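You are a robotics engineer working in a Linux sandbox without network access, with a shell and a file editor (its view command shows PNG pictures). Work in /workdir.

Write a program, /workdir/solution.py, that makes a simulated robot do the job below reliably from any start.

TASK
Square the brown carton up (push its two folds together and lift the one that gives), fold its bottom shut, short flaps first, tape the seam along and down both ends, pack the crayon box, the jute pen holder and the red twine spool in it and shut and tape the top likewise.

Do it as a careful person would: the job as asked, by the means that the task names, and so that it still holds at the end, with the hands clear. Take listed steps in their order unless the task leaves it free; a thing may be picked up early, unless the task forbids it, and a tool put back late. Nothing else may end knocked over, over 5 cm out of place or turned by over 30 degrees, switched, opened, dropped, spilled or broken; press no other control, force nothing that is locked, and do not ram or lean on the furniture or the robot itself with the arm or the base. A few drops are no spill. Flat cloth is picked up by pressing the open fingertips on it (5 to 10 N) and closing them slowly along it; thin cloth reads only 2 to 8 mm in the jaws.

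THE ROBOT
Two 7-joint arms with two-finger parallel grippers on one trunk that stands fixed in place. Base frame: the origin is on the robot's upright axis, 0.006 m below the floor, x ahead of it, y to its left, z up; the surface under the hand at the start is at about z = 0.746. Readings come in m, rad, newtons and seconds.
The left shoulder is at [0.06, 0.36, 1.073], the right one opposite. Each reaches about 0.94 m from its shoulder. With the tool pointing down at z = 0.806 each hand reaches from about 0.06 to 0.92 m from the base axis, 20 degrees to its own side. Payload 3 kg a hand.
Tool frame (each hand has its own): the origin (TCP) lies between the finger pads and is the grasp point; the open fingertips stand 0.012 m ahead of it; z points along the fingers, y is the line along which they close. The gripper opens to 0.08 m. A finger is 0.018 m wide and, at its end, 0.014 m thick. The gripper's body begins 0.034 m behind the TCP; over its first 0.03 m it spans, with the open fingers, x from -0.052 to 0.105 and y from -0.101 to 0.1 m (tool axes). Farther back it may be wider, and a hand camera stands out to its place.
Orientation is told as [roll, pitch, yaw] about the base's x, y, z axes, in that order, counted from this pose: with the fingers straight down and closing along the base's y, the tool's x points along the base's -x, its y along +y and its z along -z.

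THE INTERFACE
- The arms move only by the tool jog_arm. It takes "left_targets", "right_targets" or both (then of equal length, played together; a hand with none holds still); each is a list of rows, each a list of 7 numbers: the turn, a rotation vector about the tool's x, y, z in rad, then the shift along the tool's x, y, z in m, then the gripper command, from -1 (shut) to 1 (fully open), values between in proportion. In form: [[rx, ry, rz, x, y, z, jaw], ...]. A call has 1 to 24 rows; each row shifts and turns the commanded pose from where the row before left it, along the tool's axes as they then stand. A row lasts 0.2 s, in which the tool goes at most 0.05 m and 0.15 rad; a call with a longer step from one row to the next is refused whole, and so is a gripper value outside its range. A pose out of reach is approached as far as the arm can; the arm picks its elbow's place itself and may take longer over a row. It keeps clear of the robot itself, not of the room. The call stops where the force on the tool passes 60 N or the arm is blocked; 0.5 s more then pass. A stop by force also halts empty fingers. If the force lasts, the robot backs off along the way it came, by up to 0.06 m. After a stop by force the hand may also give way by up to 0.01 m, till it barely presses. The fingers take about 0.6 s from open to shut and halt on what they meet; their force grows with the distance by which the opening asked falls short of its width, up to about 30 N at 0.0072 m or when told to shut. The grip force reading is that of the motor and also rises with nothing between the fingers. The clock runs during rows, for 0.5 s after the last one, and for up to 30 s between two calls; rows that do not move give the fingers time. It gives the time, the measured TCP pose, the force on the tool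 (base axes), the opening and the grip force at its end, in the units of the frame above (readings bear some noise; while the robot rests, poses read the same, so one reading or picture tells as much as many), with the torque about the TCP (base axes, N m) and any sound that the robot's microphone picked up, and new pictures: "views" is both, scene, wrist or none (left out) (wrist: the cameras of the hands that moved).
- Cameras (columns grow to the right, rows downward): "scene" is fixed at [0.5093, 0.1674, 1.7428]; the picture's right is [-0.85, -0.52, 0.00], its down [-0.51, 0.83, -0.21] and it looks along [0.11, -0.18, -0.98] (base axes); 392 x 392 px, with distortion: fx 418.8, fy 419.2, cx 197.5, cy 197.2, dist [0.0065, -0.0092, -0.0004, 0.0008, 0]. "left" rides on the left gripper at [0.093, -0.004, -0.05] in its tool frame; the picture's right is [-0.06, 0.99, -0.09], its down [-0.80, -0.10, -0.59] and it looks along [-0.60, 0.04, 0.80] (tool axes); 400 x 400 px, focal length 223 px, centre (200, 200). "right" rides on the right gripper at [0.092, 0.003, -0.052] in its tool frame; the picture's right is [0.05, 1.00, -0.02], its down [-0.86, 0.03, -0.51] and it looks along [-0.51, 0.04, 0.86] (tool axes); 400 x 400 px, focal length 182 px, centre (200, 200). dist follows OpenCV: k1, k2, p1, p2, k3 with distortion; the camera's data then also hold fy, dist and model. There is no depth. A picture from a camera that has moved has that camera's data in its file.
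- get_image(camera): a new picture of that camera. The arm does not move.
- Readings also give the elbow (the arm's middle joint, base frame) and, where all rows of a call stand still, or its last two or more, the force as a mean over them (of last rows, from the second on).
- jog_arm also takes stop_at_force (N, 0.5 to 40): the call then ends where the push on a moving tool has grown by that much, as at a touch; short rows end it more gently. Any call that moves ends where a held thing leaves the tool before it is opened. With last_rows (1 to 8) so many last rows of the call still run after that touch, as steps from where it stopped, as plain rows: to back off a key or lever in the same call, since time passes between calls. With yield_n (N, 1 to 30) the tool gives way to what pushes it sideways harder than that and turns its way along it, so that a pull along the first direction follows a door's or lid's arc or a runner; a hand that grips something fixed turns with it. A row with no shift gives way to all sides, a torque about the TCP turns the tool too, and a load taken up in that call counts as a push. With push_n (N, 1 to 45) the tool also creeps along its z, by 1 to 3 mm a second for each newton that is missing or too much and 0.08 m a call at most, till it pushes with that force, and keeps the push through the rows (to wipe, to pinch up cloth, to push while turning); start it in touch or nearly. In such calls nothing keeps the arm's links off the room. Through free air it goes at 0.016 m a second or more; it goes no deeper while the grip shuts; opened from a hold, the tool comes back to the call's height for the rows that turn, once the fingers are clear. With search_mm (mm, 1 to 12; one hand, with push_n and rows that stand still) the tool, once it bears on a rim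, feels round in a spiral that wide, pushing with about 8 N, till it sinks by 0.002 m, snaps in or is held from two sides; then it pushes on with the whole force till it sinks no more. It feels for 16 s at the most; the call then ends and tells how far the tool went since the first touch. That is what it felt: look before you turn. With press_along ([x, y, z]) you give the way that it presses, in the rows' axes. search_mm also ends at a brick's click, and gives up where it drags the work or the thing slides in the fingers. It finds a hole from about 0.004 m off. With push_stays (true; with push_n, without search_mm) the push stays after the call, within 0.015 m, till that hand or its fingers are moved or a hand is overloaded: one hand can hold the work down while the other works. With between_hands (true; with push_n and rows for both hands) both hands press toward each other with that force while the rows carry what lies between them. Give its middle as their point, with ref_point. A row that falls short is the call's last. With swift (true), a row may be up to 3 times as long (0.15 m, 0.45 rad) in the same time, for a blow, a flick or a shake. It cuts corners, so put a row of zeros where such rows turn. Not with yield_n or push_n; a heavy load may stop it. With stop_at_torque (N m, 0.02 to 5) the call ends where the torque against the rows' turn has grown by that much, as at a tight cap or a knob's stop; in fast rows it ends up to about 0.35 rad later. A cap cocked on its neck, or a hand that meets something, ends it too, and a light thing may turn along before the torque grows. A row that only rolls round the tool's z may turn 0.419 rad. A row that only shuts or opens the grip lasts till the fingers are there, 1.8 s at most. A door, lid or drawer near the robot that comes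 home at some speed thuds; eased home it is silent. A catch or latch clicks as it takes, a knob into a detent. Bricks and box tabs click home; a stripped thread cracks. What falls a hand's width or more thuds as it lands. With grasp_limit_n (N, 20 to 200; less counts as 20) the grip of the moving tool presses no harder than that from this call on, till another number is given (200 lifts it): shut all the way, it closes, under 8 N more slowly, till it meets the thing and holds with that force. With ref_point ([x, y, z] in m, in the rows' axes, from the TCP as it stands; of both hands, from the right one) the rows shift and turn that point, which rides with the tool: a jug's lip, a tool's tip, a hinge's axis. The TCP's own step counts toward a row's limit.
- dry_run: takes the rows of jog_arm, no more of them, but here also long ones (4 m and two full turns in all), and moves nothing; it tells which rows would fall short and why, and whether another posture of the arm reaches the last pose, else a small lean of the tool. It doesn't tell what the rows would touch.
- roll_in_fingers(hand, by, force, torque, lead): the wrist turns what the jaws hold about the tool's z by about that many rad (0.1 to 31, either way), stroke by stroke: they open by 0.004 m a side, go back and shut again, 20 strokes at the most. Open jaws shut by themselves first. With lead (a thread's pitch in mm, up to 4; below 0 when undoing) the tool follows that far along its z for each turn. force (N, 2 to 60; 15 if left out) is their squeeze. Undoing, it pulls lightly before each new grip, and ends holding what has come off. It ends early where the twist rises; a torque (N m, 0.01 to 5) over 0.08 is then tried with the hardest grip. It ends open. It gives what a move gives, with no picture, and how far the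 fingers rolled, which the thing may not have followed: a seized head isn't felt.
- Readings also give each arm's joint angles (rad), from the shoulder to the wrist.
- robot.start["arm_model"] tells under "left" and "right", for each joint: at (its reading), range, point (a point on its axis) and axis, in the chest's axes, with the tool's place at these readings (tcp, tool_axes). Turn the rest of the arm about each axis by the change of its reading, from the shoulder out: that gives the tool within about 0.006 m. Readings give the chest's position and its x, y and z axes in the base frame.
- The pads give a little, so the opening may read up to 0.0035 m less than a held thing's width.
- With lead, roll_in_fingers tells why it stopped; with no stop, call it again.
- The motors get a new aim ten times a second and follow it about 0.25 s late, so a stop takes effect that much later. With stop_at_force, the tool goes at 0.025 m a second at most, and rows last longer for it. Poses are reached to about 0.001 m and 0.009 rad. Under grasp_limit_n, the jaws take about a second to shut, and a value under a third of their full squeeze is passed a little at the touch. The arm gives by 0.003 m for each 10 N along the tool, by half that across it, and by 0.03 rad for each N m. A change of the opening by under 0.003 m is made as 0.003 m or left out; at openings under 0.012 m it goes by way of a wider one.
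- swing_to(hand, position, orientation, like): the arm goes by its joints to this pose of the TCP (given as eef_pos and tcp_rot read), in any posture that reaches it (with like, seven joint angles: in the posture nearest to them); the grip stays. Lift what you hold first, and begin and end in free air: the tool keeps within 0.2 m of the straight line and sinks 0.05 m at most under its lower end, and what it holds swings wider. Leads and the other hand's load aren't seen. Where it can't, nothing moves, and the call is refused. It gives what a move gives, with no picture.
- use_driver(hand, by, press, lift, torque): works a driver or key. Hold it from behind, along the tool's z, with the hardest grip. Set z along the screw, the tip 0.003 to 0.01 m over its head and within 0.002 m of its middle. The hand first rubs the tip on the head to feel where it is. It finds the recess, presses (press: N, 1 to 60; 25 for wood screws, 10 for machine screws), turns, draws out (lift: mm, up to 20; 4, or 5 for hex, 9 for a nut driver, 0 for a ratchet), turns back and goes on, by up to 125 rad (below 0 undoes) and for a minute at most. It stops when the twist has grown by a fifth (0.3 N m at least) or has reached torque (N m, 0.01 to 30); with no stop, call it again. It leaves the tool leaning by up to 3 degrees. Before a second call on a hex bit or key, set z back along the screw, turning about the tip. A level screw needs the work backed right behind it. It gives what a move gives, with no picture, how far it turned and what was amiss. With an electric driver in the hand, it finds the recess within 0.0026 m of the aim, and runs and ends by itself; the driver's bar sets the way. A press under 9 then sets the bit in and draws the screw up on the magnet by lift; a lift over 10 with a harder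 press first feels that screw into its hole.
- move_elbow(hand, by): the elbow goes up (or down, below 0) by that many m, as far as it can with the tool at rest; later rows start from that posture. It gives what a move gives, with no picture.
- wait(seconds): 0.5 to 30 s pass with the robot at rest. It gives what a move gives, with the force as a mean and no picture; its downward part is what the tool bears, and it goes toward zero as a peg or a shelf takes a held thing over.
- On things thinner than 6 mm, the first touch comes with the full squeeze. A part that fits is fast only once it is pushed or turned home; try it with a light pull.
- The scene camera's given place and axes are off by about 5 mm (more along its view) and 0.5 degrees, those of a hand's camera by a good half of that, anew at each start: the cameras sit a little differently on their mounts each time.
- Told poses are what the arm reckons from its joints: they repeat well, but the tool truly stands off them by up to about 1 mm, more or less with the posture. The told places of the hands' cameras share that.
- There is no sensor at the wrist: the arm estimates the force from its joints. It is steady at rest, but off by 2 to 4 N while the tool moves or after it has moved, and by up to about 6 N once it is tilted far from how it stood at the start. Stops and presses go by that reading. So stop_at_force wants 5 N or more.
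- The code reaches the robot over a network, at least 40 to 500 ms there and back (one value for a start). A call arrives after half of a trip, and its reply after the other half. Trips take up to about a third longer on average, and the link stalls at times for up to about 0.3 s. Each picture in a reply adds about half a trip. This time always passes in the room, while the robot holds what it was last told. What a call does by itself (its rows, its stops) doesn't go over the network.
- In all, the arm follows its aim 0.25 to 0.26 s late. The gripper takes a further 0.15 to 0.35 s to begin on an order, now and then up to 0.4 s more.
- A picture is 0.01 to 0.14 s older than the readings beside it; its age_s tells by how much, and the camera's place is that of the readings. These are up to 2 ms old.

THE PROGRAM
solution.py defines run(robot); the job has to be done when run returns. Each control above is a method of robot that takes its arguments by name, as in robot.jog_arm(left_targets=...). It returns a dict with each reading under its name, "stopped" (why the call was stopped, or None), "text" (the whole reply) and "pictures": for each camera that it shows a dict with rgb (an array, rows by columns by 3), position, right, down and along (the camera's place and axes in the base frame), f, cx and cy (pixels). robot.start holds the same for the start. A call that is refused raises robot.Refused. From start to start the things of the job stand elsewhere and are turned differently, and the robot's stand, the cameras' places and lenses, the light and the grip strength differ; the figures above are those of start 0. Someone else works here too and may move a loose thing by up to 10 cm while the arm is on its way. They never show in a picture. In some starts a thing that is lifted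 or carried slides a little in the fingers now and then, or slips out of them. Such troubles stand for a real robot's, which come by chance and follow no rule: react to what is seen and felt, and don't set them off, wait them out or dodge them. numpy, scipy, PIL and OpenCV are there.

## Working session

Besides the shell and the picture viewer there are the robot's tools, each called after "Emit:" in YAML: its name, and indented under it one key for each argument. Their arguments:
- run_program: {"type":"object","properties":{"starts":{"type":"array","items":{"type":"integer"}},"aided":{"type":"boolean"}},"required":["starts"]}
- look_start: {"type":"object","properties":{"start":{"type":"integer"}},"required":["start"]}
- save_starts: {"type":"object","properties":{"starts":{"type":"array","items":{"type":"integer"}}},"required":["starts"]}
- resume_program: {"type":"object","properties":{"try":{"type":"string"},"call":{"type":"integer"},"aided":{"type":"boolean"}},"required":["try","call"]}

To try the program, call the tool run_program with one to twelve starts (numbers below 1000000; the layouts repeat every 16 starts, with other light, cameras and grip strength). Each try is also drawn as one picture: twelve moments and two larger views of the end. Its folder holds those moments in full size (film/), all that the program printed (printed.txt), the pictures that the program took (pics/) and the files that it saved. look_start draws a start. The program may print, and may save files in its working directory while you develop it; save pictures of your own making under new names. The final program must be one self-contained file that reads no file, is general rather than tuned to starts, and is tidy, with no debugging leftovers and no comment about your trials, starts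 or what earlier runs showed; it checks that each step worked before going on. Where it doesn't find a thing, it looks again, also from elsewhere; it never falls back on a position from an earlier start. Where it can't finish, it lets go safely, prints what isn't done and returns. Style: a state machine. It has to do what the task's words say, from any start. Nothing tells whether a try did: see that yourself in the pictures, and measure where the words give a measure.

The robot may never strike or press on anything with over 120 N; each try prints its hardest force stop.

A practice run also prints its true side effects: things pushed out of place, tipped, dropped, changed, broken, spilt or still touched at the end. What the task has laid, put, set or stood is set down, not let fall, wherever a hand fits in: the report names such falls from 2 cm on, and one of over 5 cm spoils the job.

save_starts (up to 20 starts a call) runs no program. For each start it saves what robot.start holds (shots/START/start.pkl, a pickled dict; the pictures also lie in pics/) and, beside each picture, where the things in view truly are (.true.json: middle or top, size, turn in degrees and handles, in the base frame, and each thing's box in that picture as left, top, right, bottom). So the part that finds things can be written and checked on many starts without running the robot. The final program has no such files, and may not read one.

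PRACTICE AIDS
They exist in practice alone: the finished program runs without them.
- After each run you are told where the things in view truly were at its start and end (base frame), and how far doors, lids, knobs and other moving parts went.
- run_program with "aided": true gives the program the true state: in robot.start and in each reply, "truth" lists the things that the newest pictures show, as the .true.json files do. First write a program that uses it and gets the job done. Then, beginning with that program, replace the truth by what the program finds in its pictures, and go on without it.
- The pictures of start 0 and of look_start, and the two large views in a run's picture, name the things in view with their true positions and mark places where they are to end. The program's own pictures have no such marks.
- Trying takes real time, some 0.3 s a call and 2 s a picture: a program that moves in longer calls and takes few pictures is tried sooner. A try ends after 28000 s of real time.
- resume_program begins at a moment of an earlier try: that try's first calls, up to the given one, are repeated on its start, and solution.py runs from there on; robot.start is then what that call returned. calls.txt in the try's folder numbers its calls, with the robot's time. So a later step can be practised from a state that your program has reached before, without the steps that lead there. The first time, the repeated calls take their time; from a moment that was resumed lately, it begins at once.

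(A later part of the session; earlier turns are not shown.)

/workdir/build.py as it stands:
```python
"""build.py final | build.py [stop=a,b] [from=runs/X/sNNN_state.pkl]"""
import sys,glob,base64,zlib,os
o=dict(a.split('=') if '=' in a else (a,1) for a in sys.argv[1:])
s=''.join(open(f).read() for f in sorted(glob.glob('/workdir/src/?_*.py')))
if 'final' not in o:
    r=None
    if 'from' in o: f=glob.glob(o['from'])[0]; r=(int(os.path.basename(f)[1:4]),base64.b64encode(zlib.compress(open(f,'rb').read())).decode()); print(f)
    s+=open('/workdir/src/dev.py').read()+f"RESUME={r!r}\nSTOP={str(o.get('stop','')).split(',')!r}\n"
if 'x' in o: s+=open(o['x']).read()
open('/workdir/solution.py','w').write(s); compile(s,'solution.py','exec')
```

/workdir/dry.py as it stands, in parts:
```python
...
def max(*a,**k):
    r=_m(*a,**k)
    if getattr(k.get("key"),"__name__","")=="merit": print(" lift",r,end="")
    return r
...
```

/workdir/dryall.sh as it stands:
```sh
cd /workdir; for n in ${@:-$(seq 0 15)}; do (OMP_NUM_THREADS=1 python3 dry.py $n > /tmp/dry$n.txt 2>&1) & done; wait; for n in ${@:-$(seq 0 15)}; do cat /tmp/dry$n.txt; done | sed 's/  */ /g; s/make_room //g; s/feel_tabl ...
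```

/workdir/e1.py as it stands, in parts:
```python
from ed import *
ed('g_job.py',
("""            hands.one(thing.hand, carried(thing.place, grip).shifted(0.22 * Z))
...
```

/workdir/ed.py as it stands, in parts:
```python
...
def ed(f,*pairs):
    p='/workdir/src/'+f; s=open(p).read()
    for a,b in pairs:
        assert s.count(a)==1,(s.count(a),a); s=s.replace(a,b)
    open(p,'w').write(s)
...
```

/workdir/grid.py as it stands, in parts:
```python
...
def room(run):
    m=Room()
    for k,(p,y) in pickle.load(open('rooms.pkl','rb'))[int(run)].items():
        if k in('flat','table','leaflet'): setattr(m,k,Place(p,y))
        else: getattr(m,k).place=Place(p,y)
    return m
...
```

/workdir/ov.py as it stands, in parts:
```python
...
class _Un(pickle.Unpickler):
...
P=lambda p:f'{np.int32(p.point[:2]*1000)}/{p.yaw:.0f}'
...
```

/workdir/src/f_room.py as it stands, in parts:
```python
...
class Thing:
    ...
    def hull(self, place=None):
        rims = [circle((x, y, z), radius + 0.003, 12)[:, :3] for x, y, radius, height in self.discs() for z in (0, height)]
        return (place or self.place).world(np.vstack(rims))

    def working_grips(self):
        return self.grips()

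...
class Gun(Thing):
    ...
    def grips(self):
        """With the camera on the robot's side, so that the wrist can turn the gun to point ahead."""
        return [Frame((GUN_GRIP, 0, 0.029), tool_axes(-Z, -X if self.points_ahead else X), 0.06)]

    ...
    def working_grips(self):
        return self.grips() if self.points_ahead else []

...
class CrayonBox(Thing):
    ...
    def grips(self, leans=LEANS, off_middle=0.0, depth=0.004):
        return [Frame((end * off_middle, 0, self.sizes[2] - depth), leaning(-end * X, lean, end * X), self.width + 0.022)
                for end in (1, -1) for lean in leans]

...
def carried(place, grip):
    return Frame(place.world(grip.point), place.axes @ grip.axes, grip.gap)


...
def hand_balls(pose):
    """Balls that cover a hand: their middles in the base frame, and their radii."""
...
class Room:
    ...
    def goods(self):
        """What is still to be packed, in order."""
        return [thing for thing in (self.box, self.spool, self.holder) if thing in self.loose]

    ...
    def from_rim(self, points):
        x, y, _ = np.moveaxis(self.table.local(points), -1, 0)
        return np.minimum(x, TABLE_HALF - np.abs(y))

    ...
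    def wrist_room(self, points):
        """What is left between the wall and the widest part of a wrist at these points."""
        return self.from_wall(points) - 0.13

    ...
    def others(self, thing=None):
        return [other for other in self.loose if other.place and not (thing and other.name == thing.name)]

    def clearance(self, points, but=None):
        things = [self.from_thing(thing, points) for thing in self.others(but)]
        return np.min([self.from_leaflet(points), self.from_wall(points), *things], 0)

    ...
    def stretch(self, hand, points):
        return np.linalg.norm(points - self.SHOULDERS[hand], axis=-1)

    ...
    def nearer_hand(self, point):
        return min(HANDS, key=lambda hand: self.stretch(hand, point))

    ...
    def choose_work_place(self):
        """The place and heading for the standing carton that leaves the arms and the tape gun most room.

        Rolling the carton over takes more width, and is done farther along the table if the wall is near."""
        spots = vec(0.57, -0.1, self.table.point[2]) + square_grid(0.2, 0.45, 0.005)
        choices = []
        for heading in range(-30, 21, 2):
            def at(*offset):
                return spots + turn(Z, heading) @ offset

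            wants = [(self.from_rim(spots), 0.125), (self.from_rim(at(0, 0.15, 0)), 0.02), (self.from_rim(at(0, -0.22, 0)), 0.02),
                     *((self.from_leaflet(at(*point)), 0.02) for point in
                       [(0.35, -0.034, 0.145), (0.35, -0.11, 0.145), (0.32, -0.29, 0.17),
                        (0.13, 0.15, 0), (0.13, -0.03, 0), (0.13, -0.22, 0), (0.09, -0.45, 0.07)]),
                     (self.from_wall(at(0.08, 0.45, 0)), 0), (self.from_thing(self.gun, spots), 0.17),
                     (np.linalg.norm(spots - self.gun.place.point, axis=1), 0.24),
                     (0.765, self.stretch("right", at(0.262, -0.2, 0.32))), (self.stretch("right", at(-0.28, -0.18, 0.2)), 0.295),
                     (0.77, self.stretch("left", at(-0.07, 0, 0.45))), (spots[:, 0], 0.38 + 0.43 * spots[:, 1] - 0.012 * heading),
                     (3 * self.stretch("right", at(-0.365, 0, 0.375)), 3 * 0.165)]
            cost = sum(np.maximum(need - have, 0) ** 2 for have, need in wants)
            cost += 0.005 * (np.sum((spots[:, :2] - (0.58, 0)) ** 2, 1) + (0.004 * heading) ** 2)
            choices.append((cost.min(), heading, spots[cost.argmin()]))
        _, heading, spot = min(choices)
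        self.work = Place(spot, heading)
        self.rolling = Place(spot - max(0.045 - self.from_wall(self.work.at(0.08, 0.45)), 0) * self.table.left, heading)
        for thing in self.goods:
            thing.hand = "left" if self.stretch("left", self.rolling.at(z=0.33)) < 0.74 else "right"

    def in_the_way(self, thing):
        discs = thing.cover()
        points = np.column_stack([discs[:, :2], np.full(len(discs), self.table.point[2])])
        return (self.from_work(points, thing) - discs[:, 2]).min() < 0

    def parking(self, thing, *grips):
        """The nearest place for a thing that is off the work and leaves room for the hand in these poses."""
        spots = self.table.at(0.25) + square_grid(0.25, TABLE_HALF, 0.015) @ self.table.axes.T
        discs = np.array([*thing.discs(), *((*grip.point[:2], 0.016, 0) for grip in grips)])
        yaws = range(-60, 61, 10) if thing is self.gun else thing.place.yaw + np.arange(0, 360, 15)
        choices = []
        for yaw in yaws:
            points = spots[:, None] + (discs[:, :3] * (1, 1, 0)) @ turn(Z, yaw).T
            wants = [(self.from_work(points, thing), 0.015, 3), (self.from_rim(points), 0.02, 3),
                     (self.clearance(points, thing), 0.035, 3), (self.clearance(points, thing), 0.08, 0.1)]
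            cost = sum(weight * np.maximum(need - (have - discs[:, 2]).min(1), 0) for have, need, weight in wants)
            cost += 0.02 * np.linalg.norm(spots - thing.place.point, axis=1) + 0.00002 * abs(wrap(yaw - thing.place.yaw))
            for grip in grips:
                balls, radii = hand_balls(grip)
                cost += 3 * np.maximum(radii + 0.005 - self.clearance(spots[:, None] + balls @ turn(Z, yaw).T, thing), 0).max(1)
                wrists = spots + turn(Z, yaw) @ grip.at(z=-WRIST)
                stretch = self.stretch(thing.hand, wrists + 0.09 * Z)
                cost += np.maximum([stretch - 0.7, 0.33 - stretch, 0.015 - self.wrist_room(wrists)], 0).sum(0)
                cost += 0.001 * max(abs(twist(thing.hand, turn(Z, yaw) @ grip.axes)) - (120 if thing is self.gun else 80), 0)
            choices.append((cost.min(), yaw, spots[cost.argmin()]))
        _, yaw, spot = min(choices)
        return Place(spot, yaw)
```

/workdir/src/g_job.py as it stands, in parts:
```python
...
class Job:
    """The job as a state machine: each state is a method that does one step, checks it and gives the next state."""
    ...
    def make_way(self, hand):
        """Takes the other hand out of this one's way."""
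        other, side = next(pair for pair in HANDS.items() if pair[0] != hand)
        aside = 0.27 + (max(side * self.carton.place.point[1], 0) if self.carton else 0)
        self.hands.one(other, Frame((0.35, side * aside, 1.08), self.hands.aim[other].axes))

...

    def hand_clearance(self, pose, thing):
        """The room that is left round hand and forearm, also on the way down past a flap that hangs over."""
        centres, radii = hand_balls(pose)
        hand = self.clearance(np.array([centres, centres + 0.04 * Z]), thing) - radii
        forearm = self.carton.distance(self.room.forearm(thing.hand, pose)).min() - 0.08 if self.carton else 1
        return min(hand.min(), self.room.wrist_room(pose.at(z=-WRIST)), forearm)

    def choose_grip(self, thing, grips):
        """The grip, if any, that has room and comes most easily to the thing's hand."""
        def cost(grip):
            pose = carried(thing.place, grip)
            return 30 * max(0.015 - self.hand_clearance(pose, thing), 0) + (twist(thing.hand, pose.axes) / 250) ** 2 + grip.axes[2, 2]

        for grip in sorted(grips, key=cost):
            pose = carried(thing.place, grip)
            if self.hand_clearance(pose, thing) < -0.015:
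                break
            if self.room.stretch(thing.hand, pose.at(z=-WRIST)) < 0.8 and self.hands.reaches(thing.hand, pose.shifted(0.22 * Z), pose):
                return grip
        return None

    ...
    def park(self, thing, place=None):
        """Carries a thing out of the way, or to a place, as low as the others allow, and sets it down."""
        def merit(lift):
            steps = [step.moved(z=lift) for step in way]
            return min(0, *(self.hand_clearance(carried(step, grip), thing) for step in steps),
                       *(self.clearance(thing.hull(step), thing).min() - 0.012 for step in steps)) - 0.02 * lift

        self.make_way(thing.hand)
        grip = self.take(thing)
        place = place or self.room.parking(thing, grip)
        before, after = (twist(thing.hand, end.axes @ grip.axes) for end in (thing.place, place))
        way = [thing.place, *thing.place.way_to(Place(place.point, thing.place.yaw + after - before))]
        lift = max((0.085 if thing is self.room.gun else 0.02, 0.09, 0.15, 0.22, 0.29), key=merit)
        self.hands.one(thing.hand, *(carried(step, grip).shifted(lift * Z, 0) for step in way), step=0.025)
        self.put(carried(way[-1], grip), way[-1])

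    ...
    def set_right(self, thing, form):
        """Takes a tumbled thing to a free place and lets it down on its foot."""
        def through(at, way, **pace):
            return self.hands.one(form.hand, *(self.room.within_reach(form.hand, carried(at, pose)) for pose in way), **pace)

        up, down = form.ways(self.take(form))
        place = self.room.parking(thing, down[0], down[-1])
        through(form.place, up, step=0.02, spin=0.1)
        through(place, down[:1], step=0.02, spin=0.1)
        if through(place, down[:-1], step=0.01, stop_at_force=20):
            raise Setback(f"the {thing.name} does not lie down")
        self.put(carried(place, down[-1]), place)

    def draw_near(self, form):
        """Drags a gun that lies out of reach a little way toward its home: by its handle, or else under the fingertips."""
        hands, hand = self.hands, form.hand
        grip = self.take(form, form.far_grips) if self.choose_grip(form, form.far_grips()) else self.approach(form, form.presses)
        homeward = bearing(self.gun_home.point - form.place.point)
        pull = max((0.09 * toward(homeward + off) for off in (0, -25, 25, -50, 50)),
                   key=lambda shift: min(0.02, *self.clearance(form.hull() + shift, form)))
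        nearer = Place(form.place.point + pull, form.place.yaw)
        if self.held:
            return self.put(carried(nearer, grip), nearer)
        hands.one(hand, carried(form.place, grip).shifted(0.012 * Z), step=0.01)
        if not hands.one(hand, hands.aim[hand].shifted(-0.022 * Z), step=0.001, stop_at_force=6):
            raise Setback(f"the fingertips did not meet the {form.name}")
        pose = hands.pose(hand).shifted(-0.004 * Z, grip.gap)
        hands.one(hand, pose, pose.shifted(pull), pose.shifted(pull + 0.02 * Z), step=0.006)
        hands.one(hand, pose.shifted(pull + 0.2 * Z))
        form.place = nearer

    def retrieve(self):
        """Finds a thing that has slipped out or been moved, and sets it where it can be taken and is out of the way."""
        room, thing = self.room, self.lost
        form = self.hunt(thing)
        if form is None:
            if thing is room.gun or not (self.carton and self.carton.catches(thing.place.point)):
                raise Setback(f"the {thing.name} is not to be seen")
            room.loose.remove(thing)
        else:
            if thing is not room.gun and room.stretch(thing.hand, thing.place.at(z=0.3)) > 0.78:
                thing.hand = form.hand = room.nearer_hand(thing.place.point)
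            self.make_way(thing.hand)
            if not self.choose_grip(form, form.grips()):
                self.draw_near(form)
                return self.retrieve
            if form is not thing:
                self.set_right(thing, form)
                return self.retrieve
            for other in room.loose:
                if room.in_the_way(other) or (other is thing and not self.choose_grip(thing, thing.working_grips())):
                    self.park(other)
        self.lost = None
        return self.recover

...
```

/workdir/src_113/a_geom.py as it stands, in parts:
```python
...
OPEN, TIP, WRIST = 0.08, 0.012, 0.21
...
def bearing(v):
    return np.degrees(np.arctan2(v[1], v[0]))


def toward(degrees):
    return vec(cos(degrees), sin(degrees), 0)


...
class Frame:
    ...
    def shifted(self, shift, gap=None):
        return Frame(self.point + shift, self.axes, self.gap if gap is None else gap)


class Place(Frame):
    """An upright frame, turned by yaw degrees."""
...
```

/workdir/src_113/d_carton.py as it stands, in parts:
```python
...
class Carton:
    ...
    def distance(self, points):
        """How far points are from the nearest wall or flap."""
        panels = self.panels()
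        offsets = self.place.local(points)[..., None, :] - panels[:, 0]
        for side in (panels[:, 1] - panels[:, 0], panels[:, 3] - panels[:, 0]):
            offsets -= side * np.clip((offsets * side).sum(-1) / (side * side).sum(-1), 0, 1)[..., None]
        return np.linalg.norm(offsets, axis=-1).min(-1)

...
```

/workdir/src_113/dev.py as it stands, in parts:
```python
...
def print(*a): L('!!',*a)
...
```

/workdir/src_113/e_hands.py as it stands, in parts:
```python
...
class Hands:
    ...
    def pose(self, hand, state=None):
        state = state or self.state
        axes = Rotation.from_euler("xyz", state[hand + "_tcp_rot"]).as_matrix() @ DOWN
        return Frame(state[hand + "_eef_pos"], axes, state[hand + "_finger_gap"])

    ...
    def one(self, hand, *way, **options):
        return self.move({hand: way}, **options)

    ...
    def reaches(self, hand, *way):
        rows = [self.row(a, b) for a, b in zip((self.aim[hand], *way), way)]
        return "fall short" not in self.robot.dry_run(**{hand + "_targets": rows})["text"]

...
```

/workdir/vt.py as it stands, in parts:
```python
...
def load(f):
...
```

Emit:
resume_program:
  try: "113_start1010"
  call: 285
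  aided: true

```text
start 1010: the program ran to its end; ended at 841 s after 138 calls; force stops 0; side effects: none; picture: runs/116_start1010/film.png
truly, at the start (base frame, m): brown carton middle [0.585, -0.027, 0.739], turned -109.0 degrees; crayon box middle [0.727, 0.205, 0.749], turned -14.0 degrees; brown carton inside top [0.54, -0.012, 0.815], turned -109.0 degrees; jute pen holder middle [0.5, 0.183, 0.771], turned -106.0 degrees; red twine spool middle [0.597, 0.23, 0.759], turned -38.0 degrees; brown carton back top flap middle [0.623, -0.199, 0.748], turned to 0.0 degrees (shut 90.0, open 0.0); brown carton right top flap middle [0.608, -0.231, 0.741], turned to -0.0 degrees (shut 90.0, open 0.0); brown carton back wall middle [0.536, -0.169, 0.748], turned to 178.0 degrees (shut 90.0, open 0.0); brown carton right wall middle [0.525, -0.203, 0.741], turned to 2.0 degrees (shut 90.0, open 0.0); brown carton front top flap middle [0.671, -0.057, 0.739], turned to 0.0 degrees (shut 90.0, open 0.0); carton leaflet middle [0.928, -0.128, 0.87], turned -97.0 degrees; brown carton left top flap middle [0.679, -0.022, 0.745], turned to 0.0 degrees (shut 90.0, open 0.0); brown carton left bottom flap middle [0.513, 0.034, 0.745], turned to 0.0 degrees (shut 90.0, open 0.0); red tape gun middle [0.556, -0.422, 0.766], turned -11.0 degrees; brown carton back bottom flap middle [0.45, -0.14, 0.748], turned to 0.0 degrees (shut 90.0, open 0.0); brown carton left wall middle [0.596, 0.006, 0.745], turned to 2.0 degrees (shut 90.0, open 0.0)
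truly, at the end (base frame, m): brown carton middle [0.54, 0.063, 0.792], turned -3.0 degrees; crayon box middle [0.541, -0.01, 0.753], turned -94.0 degrees; brown carton inside top [0.537, -0.013, 0.745], turned -3.0 degrees; jute pen holder middle [0.536, -0.045, 0.799], turned 159.0 degrees; red twine spool middle [0.541, 0.022, 0.787], turned -41.0 degrees; brown carton front top flap middle [0.542, 0.092, 0.87], turned to -49.1 degrees (shut 90.0, open 0.0); brown carton left top flap middle [0.428, -0.008, 0.879], turned to 0.0 degrees (shut 90.0, open 0.0); brown carton back top flap middle [0.538, -0.119, 0.87], turned to -48.5 degrees (shut 90.0, open 0.0); brown carton left wall middle [0.428, -0.008, 0.792], turned to 87.5 degrees (shut 90.0, open 0.0); brown carton back wall middle [0.539, -0.091, 0.792], turned to 92.5 degrees (shut 90.0, open 0.0); brown carton right top flap middle [0.652, -0.019, 0.879], turned to 0.0 degrees (shut 90.0, open 0.0); brown carton left bottom flap middle [0.466, -0.009, 0.743], turned to 89.9 degrees (shut 90.0, open 0.0); brown carton front bottom flap middle [0.539, 0.025, 0.739], turned to 90.2 degrees (shut 90.0, open 0.0); brown carton back bottom flap middle [0.541, -0.052, 0.739], turned to 90.2 degrees (shut 90.0, open 0.0); brown carton right wall middle [0.652, -0.019, 0.792], turned to 87.5 degrees (shut 90.0, open 0.0); brown carton right bottom flap middle [0.613, -0.019, 0.743], turned to 89.9 degrees (shut 90.0, open 0.0)
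truly, parts that move: brown carton back top flap turns from 90 (shut) to 0 (open) degrees: 0 at the start, -96.5 to 0.8 on the way, -48.5 at the end; brown carton right top flap turns from 90 (shut) to 0 (open) degrees: -0 at the start, -0 to -0 on the way, 0 at the end; brown carton back wall turns from 90 (shut) to 0 (open) degrees: 178 at the start, 84.3 to 178 on the way, 92.5 at the end; brown carton right wall turns from 90 (shut) to 0 (open) degrees: 2 at the start, 2 to 95.7 on the way, 87.5 at the end; brown carton front top flap turns from 90 (shut) to 0 (open) degrees: 0 at the start, -97.4 to 0.9 on the way, -49.1 at the end; brown carton left top flap turns from 90 (shut) to 0 (open) degrees: 0 at the start, 0 to 0 on the way, 0 at the end; brown carton left bottom flap turns from 90 (shut) to 0 (open) degrees: 0 at the start, 0 to 170.1 on the way, 89.9 at the end; brown carton back bottom flap turns from 90 (shut) to 0 (open) degrees: 0 at the start, 0 to 90.3 on the way, 90.2 at the end
```

```bash
cd /workdir && grep -E "!!|leant|take|put|==|fitted" runs/116_start1010/log.txt | sed -E 's/BB=90 FB=90 LB=90 RB=90//; s/ +/ /g' | cut -c1-130; python3 build.py from=runs/114_start1010/s515_retrieve.pkl
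```

```text
== 330 recover t=601 BT=-49 FT=-49 LW=88
 > 335 fitted 0.45 along 548,2,738/-4.4 (0, 0, -45, -48) skew -3 moved 2,-1 err 1,1
== 335 pack t=606 BT=-49 FT=-49 LW=88
!! pack: the crayon box is out of reach
== 339 recover t=614 BT=-49 FT=-49 LW=88
 > 344 fitted 0.45 along 548,2,738/-4.4 (0, 0, -45, -48) skew -3 moved 0,0 err 1,1
== 344 retrieve t=617 BT=-49 FT=-49 LW=88
 360 take:1248 | l 692,188,756 F=-1,0,1 g=72 
 361 take:1251 | l 692,188,756 F=-1,0,1 g=49 
 364 put:1262 | l 773,246,776 F=0,-1,0 g=49 FT=-52 box:773,246,769/-118
 365 put:1263 | l 773,246,756 F=3,0,3 g=49 BT=-48 FT=-68 carton:539,67,792/-3/t90 wall:538,-87,792/0 box:773,246,749/-118
 366 put:1264 | l 773,246,756 F=2,0,1 g=62 
 367 put:1269 | l 773,246,953 F=1,-2,0 g=62 FT=-49
== 367 recover t=663 BT=-48 FT=-49 LW=88
 > 372 fitted 0.42 along 539,-10,738/-3.9 (0, 0, -45, -48) skew -3 moved -7,-13 err 1,0
== 372 pack t=671 BT=-48 FT=-49 LW=88
 381 take:1248 | l 789,276,761 F=1,-1,1 g=72 
 382 take:1251 | l 789,276,761 F=0,-1,1 g=48 
!! pack: stopped in row 4 (left hand): the held thing left the tool; the commanded pose is now the measured one
== 385 recover t=694 BT=-48 FT=-49 LW=88
 > 390 fitted 0.46 along 538,-9,738/-3.6 (0, 0, -45, -48) skew -4 moved -1,0 err 0,1
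== 390 retrieve t=699 BT=-48 FT=-49 LW=88
== 398 recover t=712 BT=-48 FT=-49 LW=88
 > 403 fitted 0.45 along 539,-10,738/-3.8 (0, 0, -45, -48) skew -3 moved 1,0 err 0,1
== 403 pack t=718 BT=-48 FT=-49 LW=88
 412 take:1248 | l 792,280,762 F=0,0,3 g=70 
 413 take:1251 | l 792,280,762 F=1,0,3 g=48 
 415 put:1262 | l 541,19,806 F=1,-2,0 g=48 box:539,-9,783/-94/t18
 416 put:1263 | l 542,18,785 F=2,1,6 g=48 box:540,-11,764/-94/t14
 417 put:1264 | l 542,18,785 F=2,-1,2 g=62 box:540,-10,753/-94
 418 put:1269 | l 542,18,983 F=1,-1,2 g=62 
 > 424 fitted 0.46 along 539,-13,738/-3.2 (0, 0, -45, -48) skew -3 moved 0,-3 err 0,0
== 424 pack t=761 BT=-48 FT=-49 LW=88 carton:539,64,792/-3/t90 wall:538,-90,792/0
 433 take:1248 | l 599,342,771 F=0,0,2 g=73 
 434 take:1251 | l 599,342,771 F=0,0,2 g=50 
 436 put:1262 | l 541,21,818 F=0,0,1 g=50 spool:541,22,806/-41
 437 put:1263 | l 541,21,799 e=0,1,27 r=0 F=0,0,2 g=50 row 10 (left hand): changed by as much as was asked; the com spool:541,22,7
 438 put:1264 | l 541,21,799 F=0,0,3 g=64 
 439 put:1269 | l 541,21,998 F=2,0,1 g=64 
 > 445 fitted 0.44 along 539,-13,738/-3.2 (0, 0, -45, -48) skew -3 moved 1,0 err 0,1
== 445 pack t=799 BT=-48 FT=-49 LW=88
 454 take:1248 | l 707,392,799 F=1,1,2 g=73 
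 455 take:1251 | l 707,392,799 F=1,0,2 g=54 
 457 put:1262 | l 537,-41,846 F=0,1,1 g=54 holder:536,-46,817/159/t1
 458 put:1263 | l 538,-42,827 e=0,0,26 r=0 F=0,0,2 g=54 row 10 (left hand): changed by as much as was asked; the com holder:537,-4
 459 put:1264 | l 538,-42,827 F=0,0,2 g=68 
 460 put:1269 | l 538,-42,1028 F=1,-1,1 g=68 
 > 466 fitted 0.44 along 539,-12,738/-3.5 (0, 0, -45, -48) skew -3 moved 0,0 err 0,2
== 466 pack t=840 BT=-48 FT=-49 LW=88
== 466 raise_long t=840 BT=-48 FT=-49 LW=88
!! Not done: shutting and taping the top
== end 466 BT=-48 FT=-49 LW=88
runs/114_start1010/s515_retrieve.pkl
```

Emit:
resume_program:
  try: "114_start1010"
  call: 515
  aided: true

```text
start 1010: the program ran to its end; ended at 1295 s after 115 calls; force stops 0; side effects: none; picture: runs/117_start1010/film.png
truly, at the start (base frame, m): brown carton middle [0.585, -0.027, 0.739], turned -109.0 degrees; crayon box middle [0.727, 0.205, 0.749], turned -14.0 degrees; brown carton inside top [0.54, -0.012, 0.815], turned -109.0 degrees; jute pen holder middle [0.5, 0.183, 0.771], turned -106.0 degrees; red twine spool middle [0.597, 0.23, 0.759], turned -38.0 degrees; brown carton back top flap middle [0.623, -0.199, 0.748], turned to 0.0 degrees (shut 90.0, open 0.0); brown carton right top flap middle [0.608, -0.231, 0.741], turned to -0.0 degrees (shut 90.0, open 0.0); brown carton back wall middle [0.536, -0.169, 0.748], turned to 178.0 degrees (shut 90.0, open 0.0); brown carton right wall middle [0.525, -0.203, 0.741], turned to 2.0 degrees (shut 90.0, open 0.0); brown carton front top flap middle [0.671, -0.057, 0.739], turned to 0.0 degrees (shut 90.0, open 0.0); carton leaflet middle [0.928, -0.128, 0.87], turned -97.0 degrees; brown carton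 left top flap middle [0.679, -0.022, 0.745], turned to 0.0 degrees (shut 90.0, open 0.0); brown carton left bottom flap middle [0.513, 0.034, 0.745], turned to 0.0 degrees (shut 90.0, open 0.0); red tape gun middle [0.556, -0.422, 0.766], turned -11.0 degrees; brown carton back bottom flap middle [0.45, -0.14, 0.748], turned to 0.0 degrees (shut 90.0, open 0.0); brown carton left wall middle [0.596, 0.006, 0.745], turned to 2.0 degrees (shut 90.0, open 0.0)
truly, at the end (base frame, m): brown carton middle [0.55, 0.079, 0.792], turned -2.0 degrees; red tape gun middle [0.558, -0.418, 0.766], turned -10.0 degrees; brown carton left top flap middle [0.477, 0.006, 0.841], turned to 90.6 degrees (shut 90.0, open 0.0); brown carton front top flap middle [0.549, 0.041, 0.845], turned to 90.3 degrees (shut 90.0, open 0.0); brown carton back wall middle [0.552, -0.075, 0.792], turned to 92.6 degrees (shut 90.0, open 0.0); brown carton left wall middle [0.439, 0.005, 0.792], turned to 87.4 degrees (shut 90.0, open 0.0); brown carton back top flap middle [0.553, -0.037, 0.845], turned to 90.3 degrees (shut 90.0, open 0.0)
truly, parts that move: brown carton back top flap turns from 90 (shut) to 0 (open) degrees: 0 at the start, -97 to 90.4 on the way, 90.3 at the end; brown carton right top flap turns from 90 (shut) to 0 (open) degrees: -0 at the start, -0 to 172 on the way, 91.9 at the end; brown carton back wall turns from 90 (shut) to 0 (open) degrees: 178 at the start, 84 to 178 on the way, 92.6 at the end; brown carton right wall turns from 90 (shut) to 0 (open) degrees: 2 at the start, 2 to 96 on the way, 87.4 at the end; brown carton front top flap turns from 90 (shut) to 0 (open) degrees: 0 at the start, -96.8 to 90.4 on the way, 90.3 at the end; brown carton left top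 flap turns from 90 (shut) to 0 (open) degrees: 0 at the start, 0 to 169.2 on the way, 90.6 at the end; brown carton left bottom flap turns from 90 (shut) to 0 (open) degrees: 0 at the start, 0 to 170.3 on the way, 89.7 at the end; brown carton back bottom flap turns from 90 (shut) to 0 (open) degrees: 0 at the start, -0.8 to 90.4 on the way, 90 at the end
```

```bash
cd /workdir && grep -E "!!|leant|==|hunt" runs/117_start1010/log.txt | sed -E 's/[BFLR][BTW]=[0-9]+//g; s/ +/ /g' | cut -c1-110; python3 - <<'E'
from ed import *
ed('g_job.py',('''    def hand_clearance(self, pose, thing):
        """The room that is left round hand and forearm, also on the way down past a flap that hangs over."""
        centres, radii = hand_balls(pose)
        hand = self.clearance(np.array([centres, centres + 0.04 * Z]), thing) - radii
        forearm = self.carton.distance(self.room.forearm(thing.hand, pose)).min() - 0.08 if self.carton else 1
        return min(hand.min(), self.room.wrist_room(pose.at(z=-WRIST)), forearm)
''','''    def from_carton(self, hand, pose):
        """The room between the carton and a hand with its forearm, also on the way down past a flap that hangs over."""
        if not self.carton:
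            return 1
        centres, radii = hand_balls(pose)
        free = self.carton.distance(np.array([centres, centres + 0.04 * Z])) - radii
        return min(free.min(), self.carton.distance(self.room.forearm(hand, pose)).min() - 0.08)

    def hand_clearance(self, pose, thing):
        centres, radii = hand_balls(pose)
        free = self.room.clearance(centres, thing) - radii
        return min(free.min(), self.room.wrist_room(pose.at(z=-WRIST)), self.from_carton(thing.hand, pose))

    def parking(self, thing, *grips):
        """The best place to set a thing down with these grips that also keeps the arm off the carton."""
        def cost(choice):
            return choice[0] + 3 * max(0, *(-self.from_carton(thing.hand, carried(choice[1], grip)) for grip in grips))

        return min(self.room.parkings(thing, grips), key=cost)[1]
'''),("place = place or self.room.parking(thing, grip)","place = place or self.parking(thing, grip)"),
("place = self.room.parking(thing, down[0], down[-1])","place = self.parking(thing, down[0], down[-1])"),
('''        homeward = bearing(self.gun_home.point - form.place.point)
        pull = max((0.09 * toward(homeward + off) for off in (0, -25, 25, -50, 50)),
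                   key=lambda shift: min(0.02, *self.clearance(form.hull() + shift, form)))
''','''        homeward, pose = bearing(self.gun_home.point - form.place.point), carried(form.place, grip)
        pull = max((0.09 * toward(homeward + off) for off in (0, -25, 25, -50, 50)), key=lambda shift: min(
            0.02, *self.clearance(form.hull() + shift, form), 0.02 + self.from_carton(hand, pose.shifted(shift))))
'''),("        hands.one(hand, carried(form.place, grip).shifted(0.012 * Z), step=0.01)\n","        hands.one(hand, pose.shifted(0.012 * Z), step=0.01)\n"))
ed('f_room.py',('''    def parking(self, thing, *grips):
        """The nearest place for a thing that is off the work and leaves room for the hand in these poses."""
''','''    def parkings(self, thing, grips):
        """For each turn of a thing, the nearest place that is off the work and leaves room for these grips, after its cost."""
'''),('''        choices = []
        for yaw in yaws:
''','''        for yaw in yaws:
'''),('''            choices.append((cost.min(), yaw, spots[cost.argmin()]))
        _, yaw, spot = min(choices)
        return Place(spot, yaw)
''','''            yield cost.min(), Place(spots[cost.argmin()], yaw)
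'''))
E
grep -n "parking" src/*.py *.py | grep -v "^solution\|^final" | cut -c1-140; python3 build.py; bash dryall.sh 2>&1 | tail -18 | cut -c1-160
```

```text
== 515 retrieve t=1063 carton:550,79,792/-2/t90 wall:552,-75,792/0 box:550,4,753/-92 spool:551,35,786/-37 hold
 > 520 hunt ToppledGun 738,-238,738/163.1
!! retrieve: the tape gun is not where it was seen
== 530 recover t=1085 
== 535 retrieve t=1092 
 > 540 hunt FlippedGun 824,-182,738/-86.7
== 556 retrieve t=1133 gun:754,-281,764/-86/t176
 > 561 hunt FlippedGun 771,-236,738/-86.2
== 583 retrieve t=1202 
 > 597 hunt Gun 611,-419,738/-50.4
== 600 recover t=1236 
== 605 check_tape t=1243 
== 615 tidy_up t=1263 
!! Done.
== end 630 
src/f_room.py:354:    def parkings(self, thing, grips):
src/g_job.py:206:    def parking(self, thing, *grips):
src/g_job.py:211:        return min(self.room.parkings(thing, grips), key=cost)[1]
src/g_job.py:284:        place = place or self.parking(thing, grip)
src/g_job.py:737:        place = self.parking(thing, down[0], down[-1])

# 0 work [554 9 746]/-4; lift 0.085 gun[ 517 -431 746]/-50; lift 0.02 holder[478 276 746]/-3; lift 0.02 spool[617 359 746]/-3; lift 0.02 box[748 278 746]/-93;
# 1 work [544 0 746]/-4; lift 0.085 gun[ 530 -372 746]/-30; lift 0.02 holder[498 440 746]/-3;
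# 2 work [549 0 738]/-2; lift 0.09 holder[693 374 738]/-5; lift 0.02 spool[554 342 738]/-5; lift 0.02 box[739 219 738]/-73;
# 3 work [580 4 734]/-8; lift 0.085 gun[ 738 -332 734]/-30;
# 4 work [585 -10 730]/-8; lift 0.085 gun[ 662 -422 730]/10; lift 0.02 holder[508 263 730]/2;
# 5 work [534 -5 742]/-2; lift 0.085 gun[ 580 -507 742]/30; lift 0.02 holder[706 401 742]/-3; tape rq4=-2@lay_leg:7;
# 6 work [504 4 730]/-8; lift 0.085 gun[ 486 -377 730]/-30;
# 7 work [519 -20 734]/-12; lift 0.085 gun[ 520 -378 734]/-10; lift 0.02 holder[432 337 734]/-5; lift 0.02 box[714 297 734]/-102;
# 8 work [ 554 -260 734]/2; lift 0.085 gun[ 238 -782 734]/-50; lift 0.02 holder[ 242 -632 734]/-38; lift 0.02 spool[ 734 -180 734]/-38; lift 0.15 box[ 468 -927 
# 9 work [459 40 742]/-4; lift 0.085 gun[ 533 -478 742]/0; lift 0.02 holder[667 83 742]/-5; lift 0.02 spool[510 381 742]/-5; square lwall=-13@square:33 lsill=-1
# 10 work [554 9 738]/-14; lift 0.085 gun[ 694 -311 738]/-10;
# 11 work [565 -5 738]/-4; lift 0.085 gun[ 695 -339 738]/20; lift 0.02 holder[607 436 738]/3;
# 12 work [629 0 738]/-18; lift 0.02 box[758 351 738]/-144; lift 0.02 holder[630 446 738]/4;
# 13 work [605 -15 742]/-12; lift 0.02 holder[579 337 742]/-5; lift 0.02 spool[715 339 742]/-5;
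# 14 work [524 19 738]/-2; lift 0.085 gun[ 571 -358 738]/-10;
# 15 work [590 0 734]/-10; lift 0.085 gun[ 666 -357 734]/0; lift 0.02 spool[538 274 734]/-1;
```

```bash
cd /workdir && python3 - <<'E'
from ed import *
ed('g_job.py',('''        """The best place to set a thing down with these grips that also keeps the arm off the carton."""
        def cost(choice):
            return choice[0] + 3 * max(0, *(-self.from_carton(thing.hand, carried(choice[1], grip)) for grip in grips))

        return min(self.room.parkings(thing, grips), key=cost)[1]
''','''        """The best place to set a thing down with these grips that keeps the arm off the carton, also when it is fetched."""
        def lack(place):
            now, later = ([self.from_carton(thing.hand, carried(place, grip)) for grip in some]
                          for some in (grips, thing.working_grips()))
            return -min(0, *now, max(later, default=0))

        return min(self.room.parkings(thing, grips), key=lambda choice: choice[0] + 3 * lack(choice[1]))[1]
'''))
E
cat > disp2.py <<'E'
"""offline: goods moved by up to 10 cm at pack time -> direct grip / park / stuck"""
from ov import *
from ov import _Un
import collections
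from multiprocessing import Pool
class H: reaches=lambda *a:True
def one(f):
    rng=np.random.default_rng(0); out=[]
    S=_Un(open(f,'rb')).load()[1]; j=Job.__new__(Job); j.__dict__.update(S); j.hands=H(); R=j.room
    if not R.goods: return out
    t=R.goods[0]; p0=t.place; h0=t.hand
    for k in range(14):
        t.hand=h0; t.place=Place(p0.point+rng.uniform(.03,.1)*toward(rng.uniform(0,360)),p0.yaw)
        if j.clearance(t.hull(),t).min()<.005 or R.from_rim(t.hull()).min()<0: continue
        if j.choose_grip(t,t.working_grips()): out.append((t.name,'direct','')); continue
        was=P(t.place)
        if R.stretch(t.hand,t.place.at(z=.3))>.78: t.hand=R.nearer_hand(t.place.point)
        g=j.choose_grip(t,t.grips())
        if not g: out.append((t.name,'nogrip',f'{f[5:-9]} {was} carton {j.carton.distance(t.hull()).min():.3f} room {R.clearance(t.hull(),t).min():.3f} best {max(j.hand_clearance(carried(t.place,g),t) for g in t.grips()):.3f}')); continue
        t.place=j.parking(t,g); c=j.hand_clearance(carried(t.place,g),t)
        out.append((t.name,'parked' if j.choose_grip(t,t.working_grips()) and c>-.015 else 'badpark',f'{f[5:-9]} {was} -> {P(t.place)} {c:.3f}'))
    return out
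if __name__=='__main__':
    F=sorted(glob.glob('runs/11[01]_*/s*_pack.pkl'))
    O=sum(Pool(4).map(one,F),[])
    print(sorted(collections.Counter(o[:2] for o in O).items()))
    for o in [o for o in O if o[1] in('nogrip','badpark')][:25]: print(*o)
E
time python3 disp2.py
```

```text
[(('crayon box', 'badpark'), 4), (('crayon box', 'direct'), 309), (('crayon box', 'nogrip'), 5), (('crayon box', 'parked'), 23), (('pen holder', 'direct'), 284), (('pen holder', 'parked'), 5), (('twine spool', 'direct'), 320)]
crayon box badpark 110_start143/s231 [886 256]/16 -> [851 254]/31 0.010
crayon box badpark 110_start146/s282 [688 173]/-28 -> [495 435]/302 0.019
crayon box nogrip 110_start149/s224 [688 165]/-51 carton 0.064 room 0.052 best 0.003
crayon box nogrip 110_start154/s258 [809 373]/18 carton 0.271 room 0.040 best -0.017
crayon box nogrip 110_start154/s258 [821 360]/18 carton 0.265 room 0.025 best -0.032
crayon box nogrip 111_start145/s241 [858 269]/-96 carton 0.232 room 0.020 best 0.047
crayon box nogrip 111_start157/s225 [759 132]/-46 carton 0.060 room 0.088 best -0.016
crayon box badpark 111_start157/s225 [904 181]/-46 -> [856 235]/29 0.011
crayon box badpark 111_start159/s221 [897 235]/17 -> [853 255]/32 0.013
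real	0m24.388s
user	0m44.573s
sys	0m2.540s
```

```bash
cd /workdir && grep -n "def make_room" -A9 src/g_job.py; python3 - <<'E'
from ed import *
ed('g_job.py',('''    def parking(self, thing, *grips):
        """The best place to set a thing down with these grips that keeps the arm off the carton, also when it is fetched."""
        def lack(place):
            now, later = ([self.from_carton(thing.hand, carried(place, grip)) for grip in some]
                          for some in (grips, thing.working_grips()))
            return -min(0, *now, max(later, default=0))

        return min(self.room.parkings(thing, grips), key=lambda choice: choice[0] + 3 * lack(choice[1]))[1]
''','''    def leeway(self, pose, thing):
        """What a hand has to spare in a pose, of room and of reach."""
        return min(self.hand_clearance(pose, thing), 0.785 - self.room.stretch(thing.hand, pose.at(z=-WRIST)))

    def parking(self, thing, *grips):
        """The best place to set a thing down with these grips that keeps the arm off the carton, and to fetch it from."""
        def lack(place):
            later = max((self.leeway(carried(place, grip), thing) for grip in thing.working_grips()), default=0)
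            return -min(0, later, *(self.from_carton(thing.hand, carried(place, grip)) for grip in grips))

        return min(self.room.parkings(thing, grips), key=lambda choice: choice[0] + 3 * lack(choice[1]))[1]
'''),('''            if self.hand_clearance(pose, thing) < -0.015:
                break
            if self.room.stretch(thing.hand, pose.at(z=-WRIST)) < 0.8 and self.hands.reaches(thing.hand, pose.shifted(0.22 * Z), pose):
''','''            if self.leeway(pose, thing) > -0.015 and self.hands.reaches(thing.hand, pose.shifted(0.22 * Z), pose):
'''),('''            self.make_way(thing.hand)
            if not self.choose_grip(form, form.grips()):
''','''            for other in filter(room.in_the_way, room.others(thing)):
                self.park(other)
            self.make_way(thing.hand)
            if not self.choose_grip(form, form.grips()):
'''),('''            for other in room.loose:
                if room.in_the_way(other) or (other is thing and not self.choose_grip(thing, thing.working_grips())):
                    self.park(other)
''','''            if room.in_the_way(thing) or not self.choose_grip(thing, thing.working_grips()):
                self.park(thing)
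'''))
E
python3 disp2.py; python3 build.py; bash dryall.sh 2>&1 | tail -16 | cut -c1-200
```

```text
153:    def make_room(self):
154-        room = self.room
155-        for thing in (room.gun, room.holder, room.spool, room.box):
156-            if room.in_the_way(thing):
157-                self.park(thing)
158-                if room.in_the_way(thing):
159-                    raise Setback(f"there is no room for the {thing.name}")
160-                return self.make_room
161-        return self.slide
162-
[(('crayon box', 'direct'), 311), (('crayon box', 'nogrip'), 4), (('crayon box', 'parked'), 26), (('pen holder', 'direct'), 285), (('pen holder', 'parked'), 4), (('twine spool', 'direct'), 320)]
crayon box nogrip 110_start154/s258 [809 373]/18 carton 0.271 room 0.040 best -0.017
crayon box nogrip 110_start154/s258 [821 360]/18 carton 0.265 room 0.025 best -0.032
crayon box nogrip 111_start145/s241 [858 269]/-96 carton 0.232 room 0.020 best 0.047
crayon box nogrip 111_start157/s225 [759 132]/-46 carton 0.060 room 0.088 best -0.016
# 0 work [554 9 746]/-4; lift 0.085 gun[ 517 -431 746]/-50; lift 0.02 holder[478 276 746]/-3; lift 0.02 spool[617 359 746]/-3; lift 0.02 box[748 278 746]/-93;
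# 1 work [544 0 746]/-4; lift 0.085 gun[ 530 -372 746]/-30; lift 0.02 holder[498 440 746]/-3;
# 2 work [549 0 738]/-2; lift 0.09 holder[693 374 738]/-5; lift 0.02 spool[554 342 738]/-5; lift 0.02 box[739 219 738]/-73;
# 3 work [580 4 734]/-8; lift 0.085 gun[ 738 -332 734]/-30;
# 4 work [585 -10 730]/-8; lift 0.085 gun[ 662 -422 730]/10; lift 0.02 holder[508 263 730]/2;
# 5 work [534 -5 742]/-2; lift 0.085 gun[ 580 -507 742]/30; lift 0.02 holder[706 401 742]/-3; tape rq4=-2@lay_leg:7;
# 6 work [504 4 730]/-8; lift 0.085 gun[ 486 -377 730]/-30;
# 7 work [519 -20 734]/-12; lift 0.085 gun[ 520 -378 734]/-10; lift 0.02 holder[432 337 734]/-5; lift 0.02 box[714 297 734]/-102;
# 8 work [ 554 -260 734]/2; lift 0.085 gun[ 238 -782 734]/-50; lift 0.02 holder[ 242 -632 734]/-38; lift 0.02 spool[ 734 -180 734]/-38; lift 0.15 box[ 468 -927 734]/18; stand_up lsill=-19@roll_over:29
# 9 work [459 40 742]/-4; lift 0.085 gun[ 533 -478 742]/0; lift 0.02 holder[667 83 742]/-5; lift 0.02 spool[510 381 742]/-5; square lwall=-13@square:33 lsill=-1@square:33; stand_up lwall=-187@roll_ove
# 10 work [554 9 738]/-14; lift 0.085 gun[ 694 -311 738]/-10;
# 11 work [565 -5 738]/-4; lift 0.085 gun[ 695 -339 738]/20; lift 0.02 holder[607 436 738]/3;
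# 12 work [629 0 738]/-18; lift 0.02 box[758 351 738]/-144; lift 0.02 holder[630 446 738]/4;
# 13 work [605 -15 742]/-12; lift 0.02 holder[579 337 742]/-5; lift 0.02 spool[715 339 742]/-5;
# 14 work [524 19 738]/-2; lift 0.085 gun[ 571 -358 738]/-10;
# 15 work [590 0 734]/-10; lift 0.085 gun[ 666 -357 734]/0; lift 0.02 spool[538 274 734]/-1;
```

```bash
cd /workdir && cp -r src src_118; mkdir -p /tmp/old && cp -r dry.py fake.py kin.py rooms.pkl dryall.sh build.py /tmp/old/ 2>/dev/null; cd /tmp/old && rm -rf src && cp -r /workdir/src_111 src && ln -sfn /workdir/shots shots && ln -sfn /workdir/runs runs && python3 build.py && bash dryall.sh 9 2>&1 | tail -2 | cut -c1-260
```

```text
# 9 work [459 40 742]/-4; lift 0.085 gun[ 533 -478 742]/0; lift 0.02 holder[667 83 742]/-5; lift 0.02 spool[510 381 742]/-5; square lwall=-13@square:33 lsill=-1@square:33; stand_up lwall=-187@roll_over:23 lsill=-125@roll_over:23 lq3=-4@rest:5 lq2=-5@roll_over:
```

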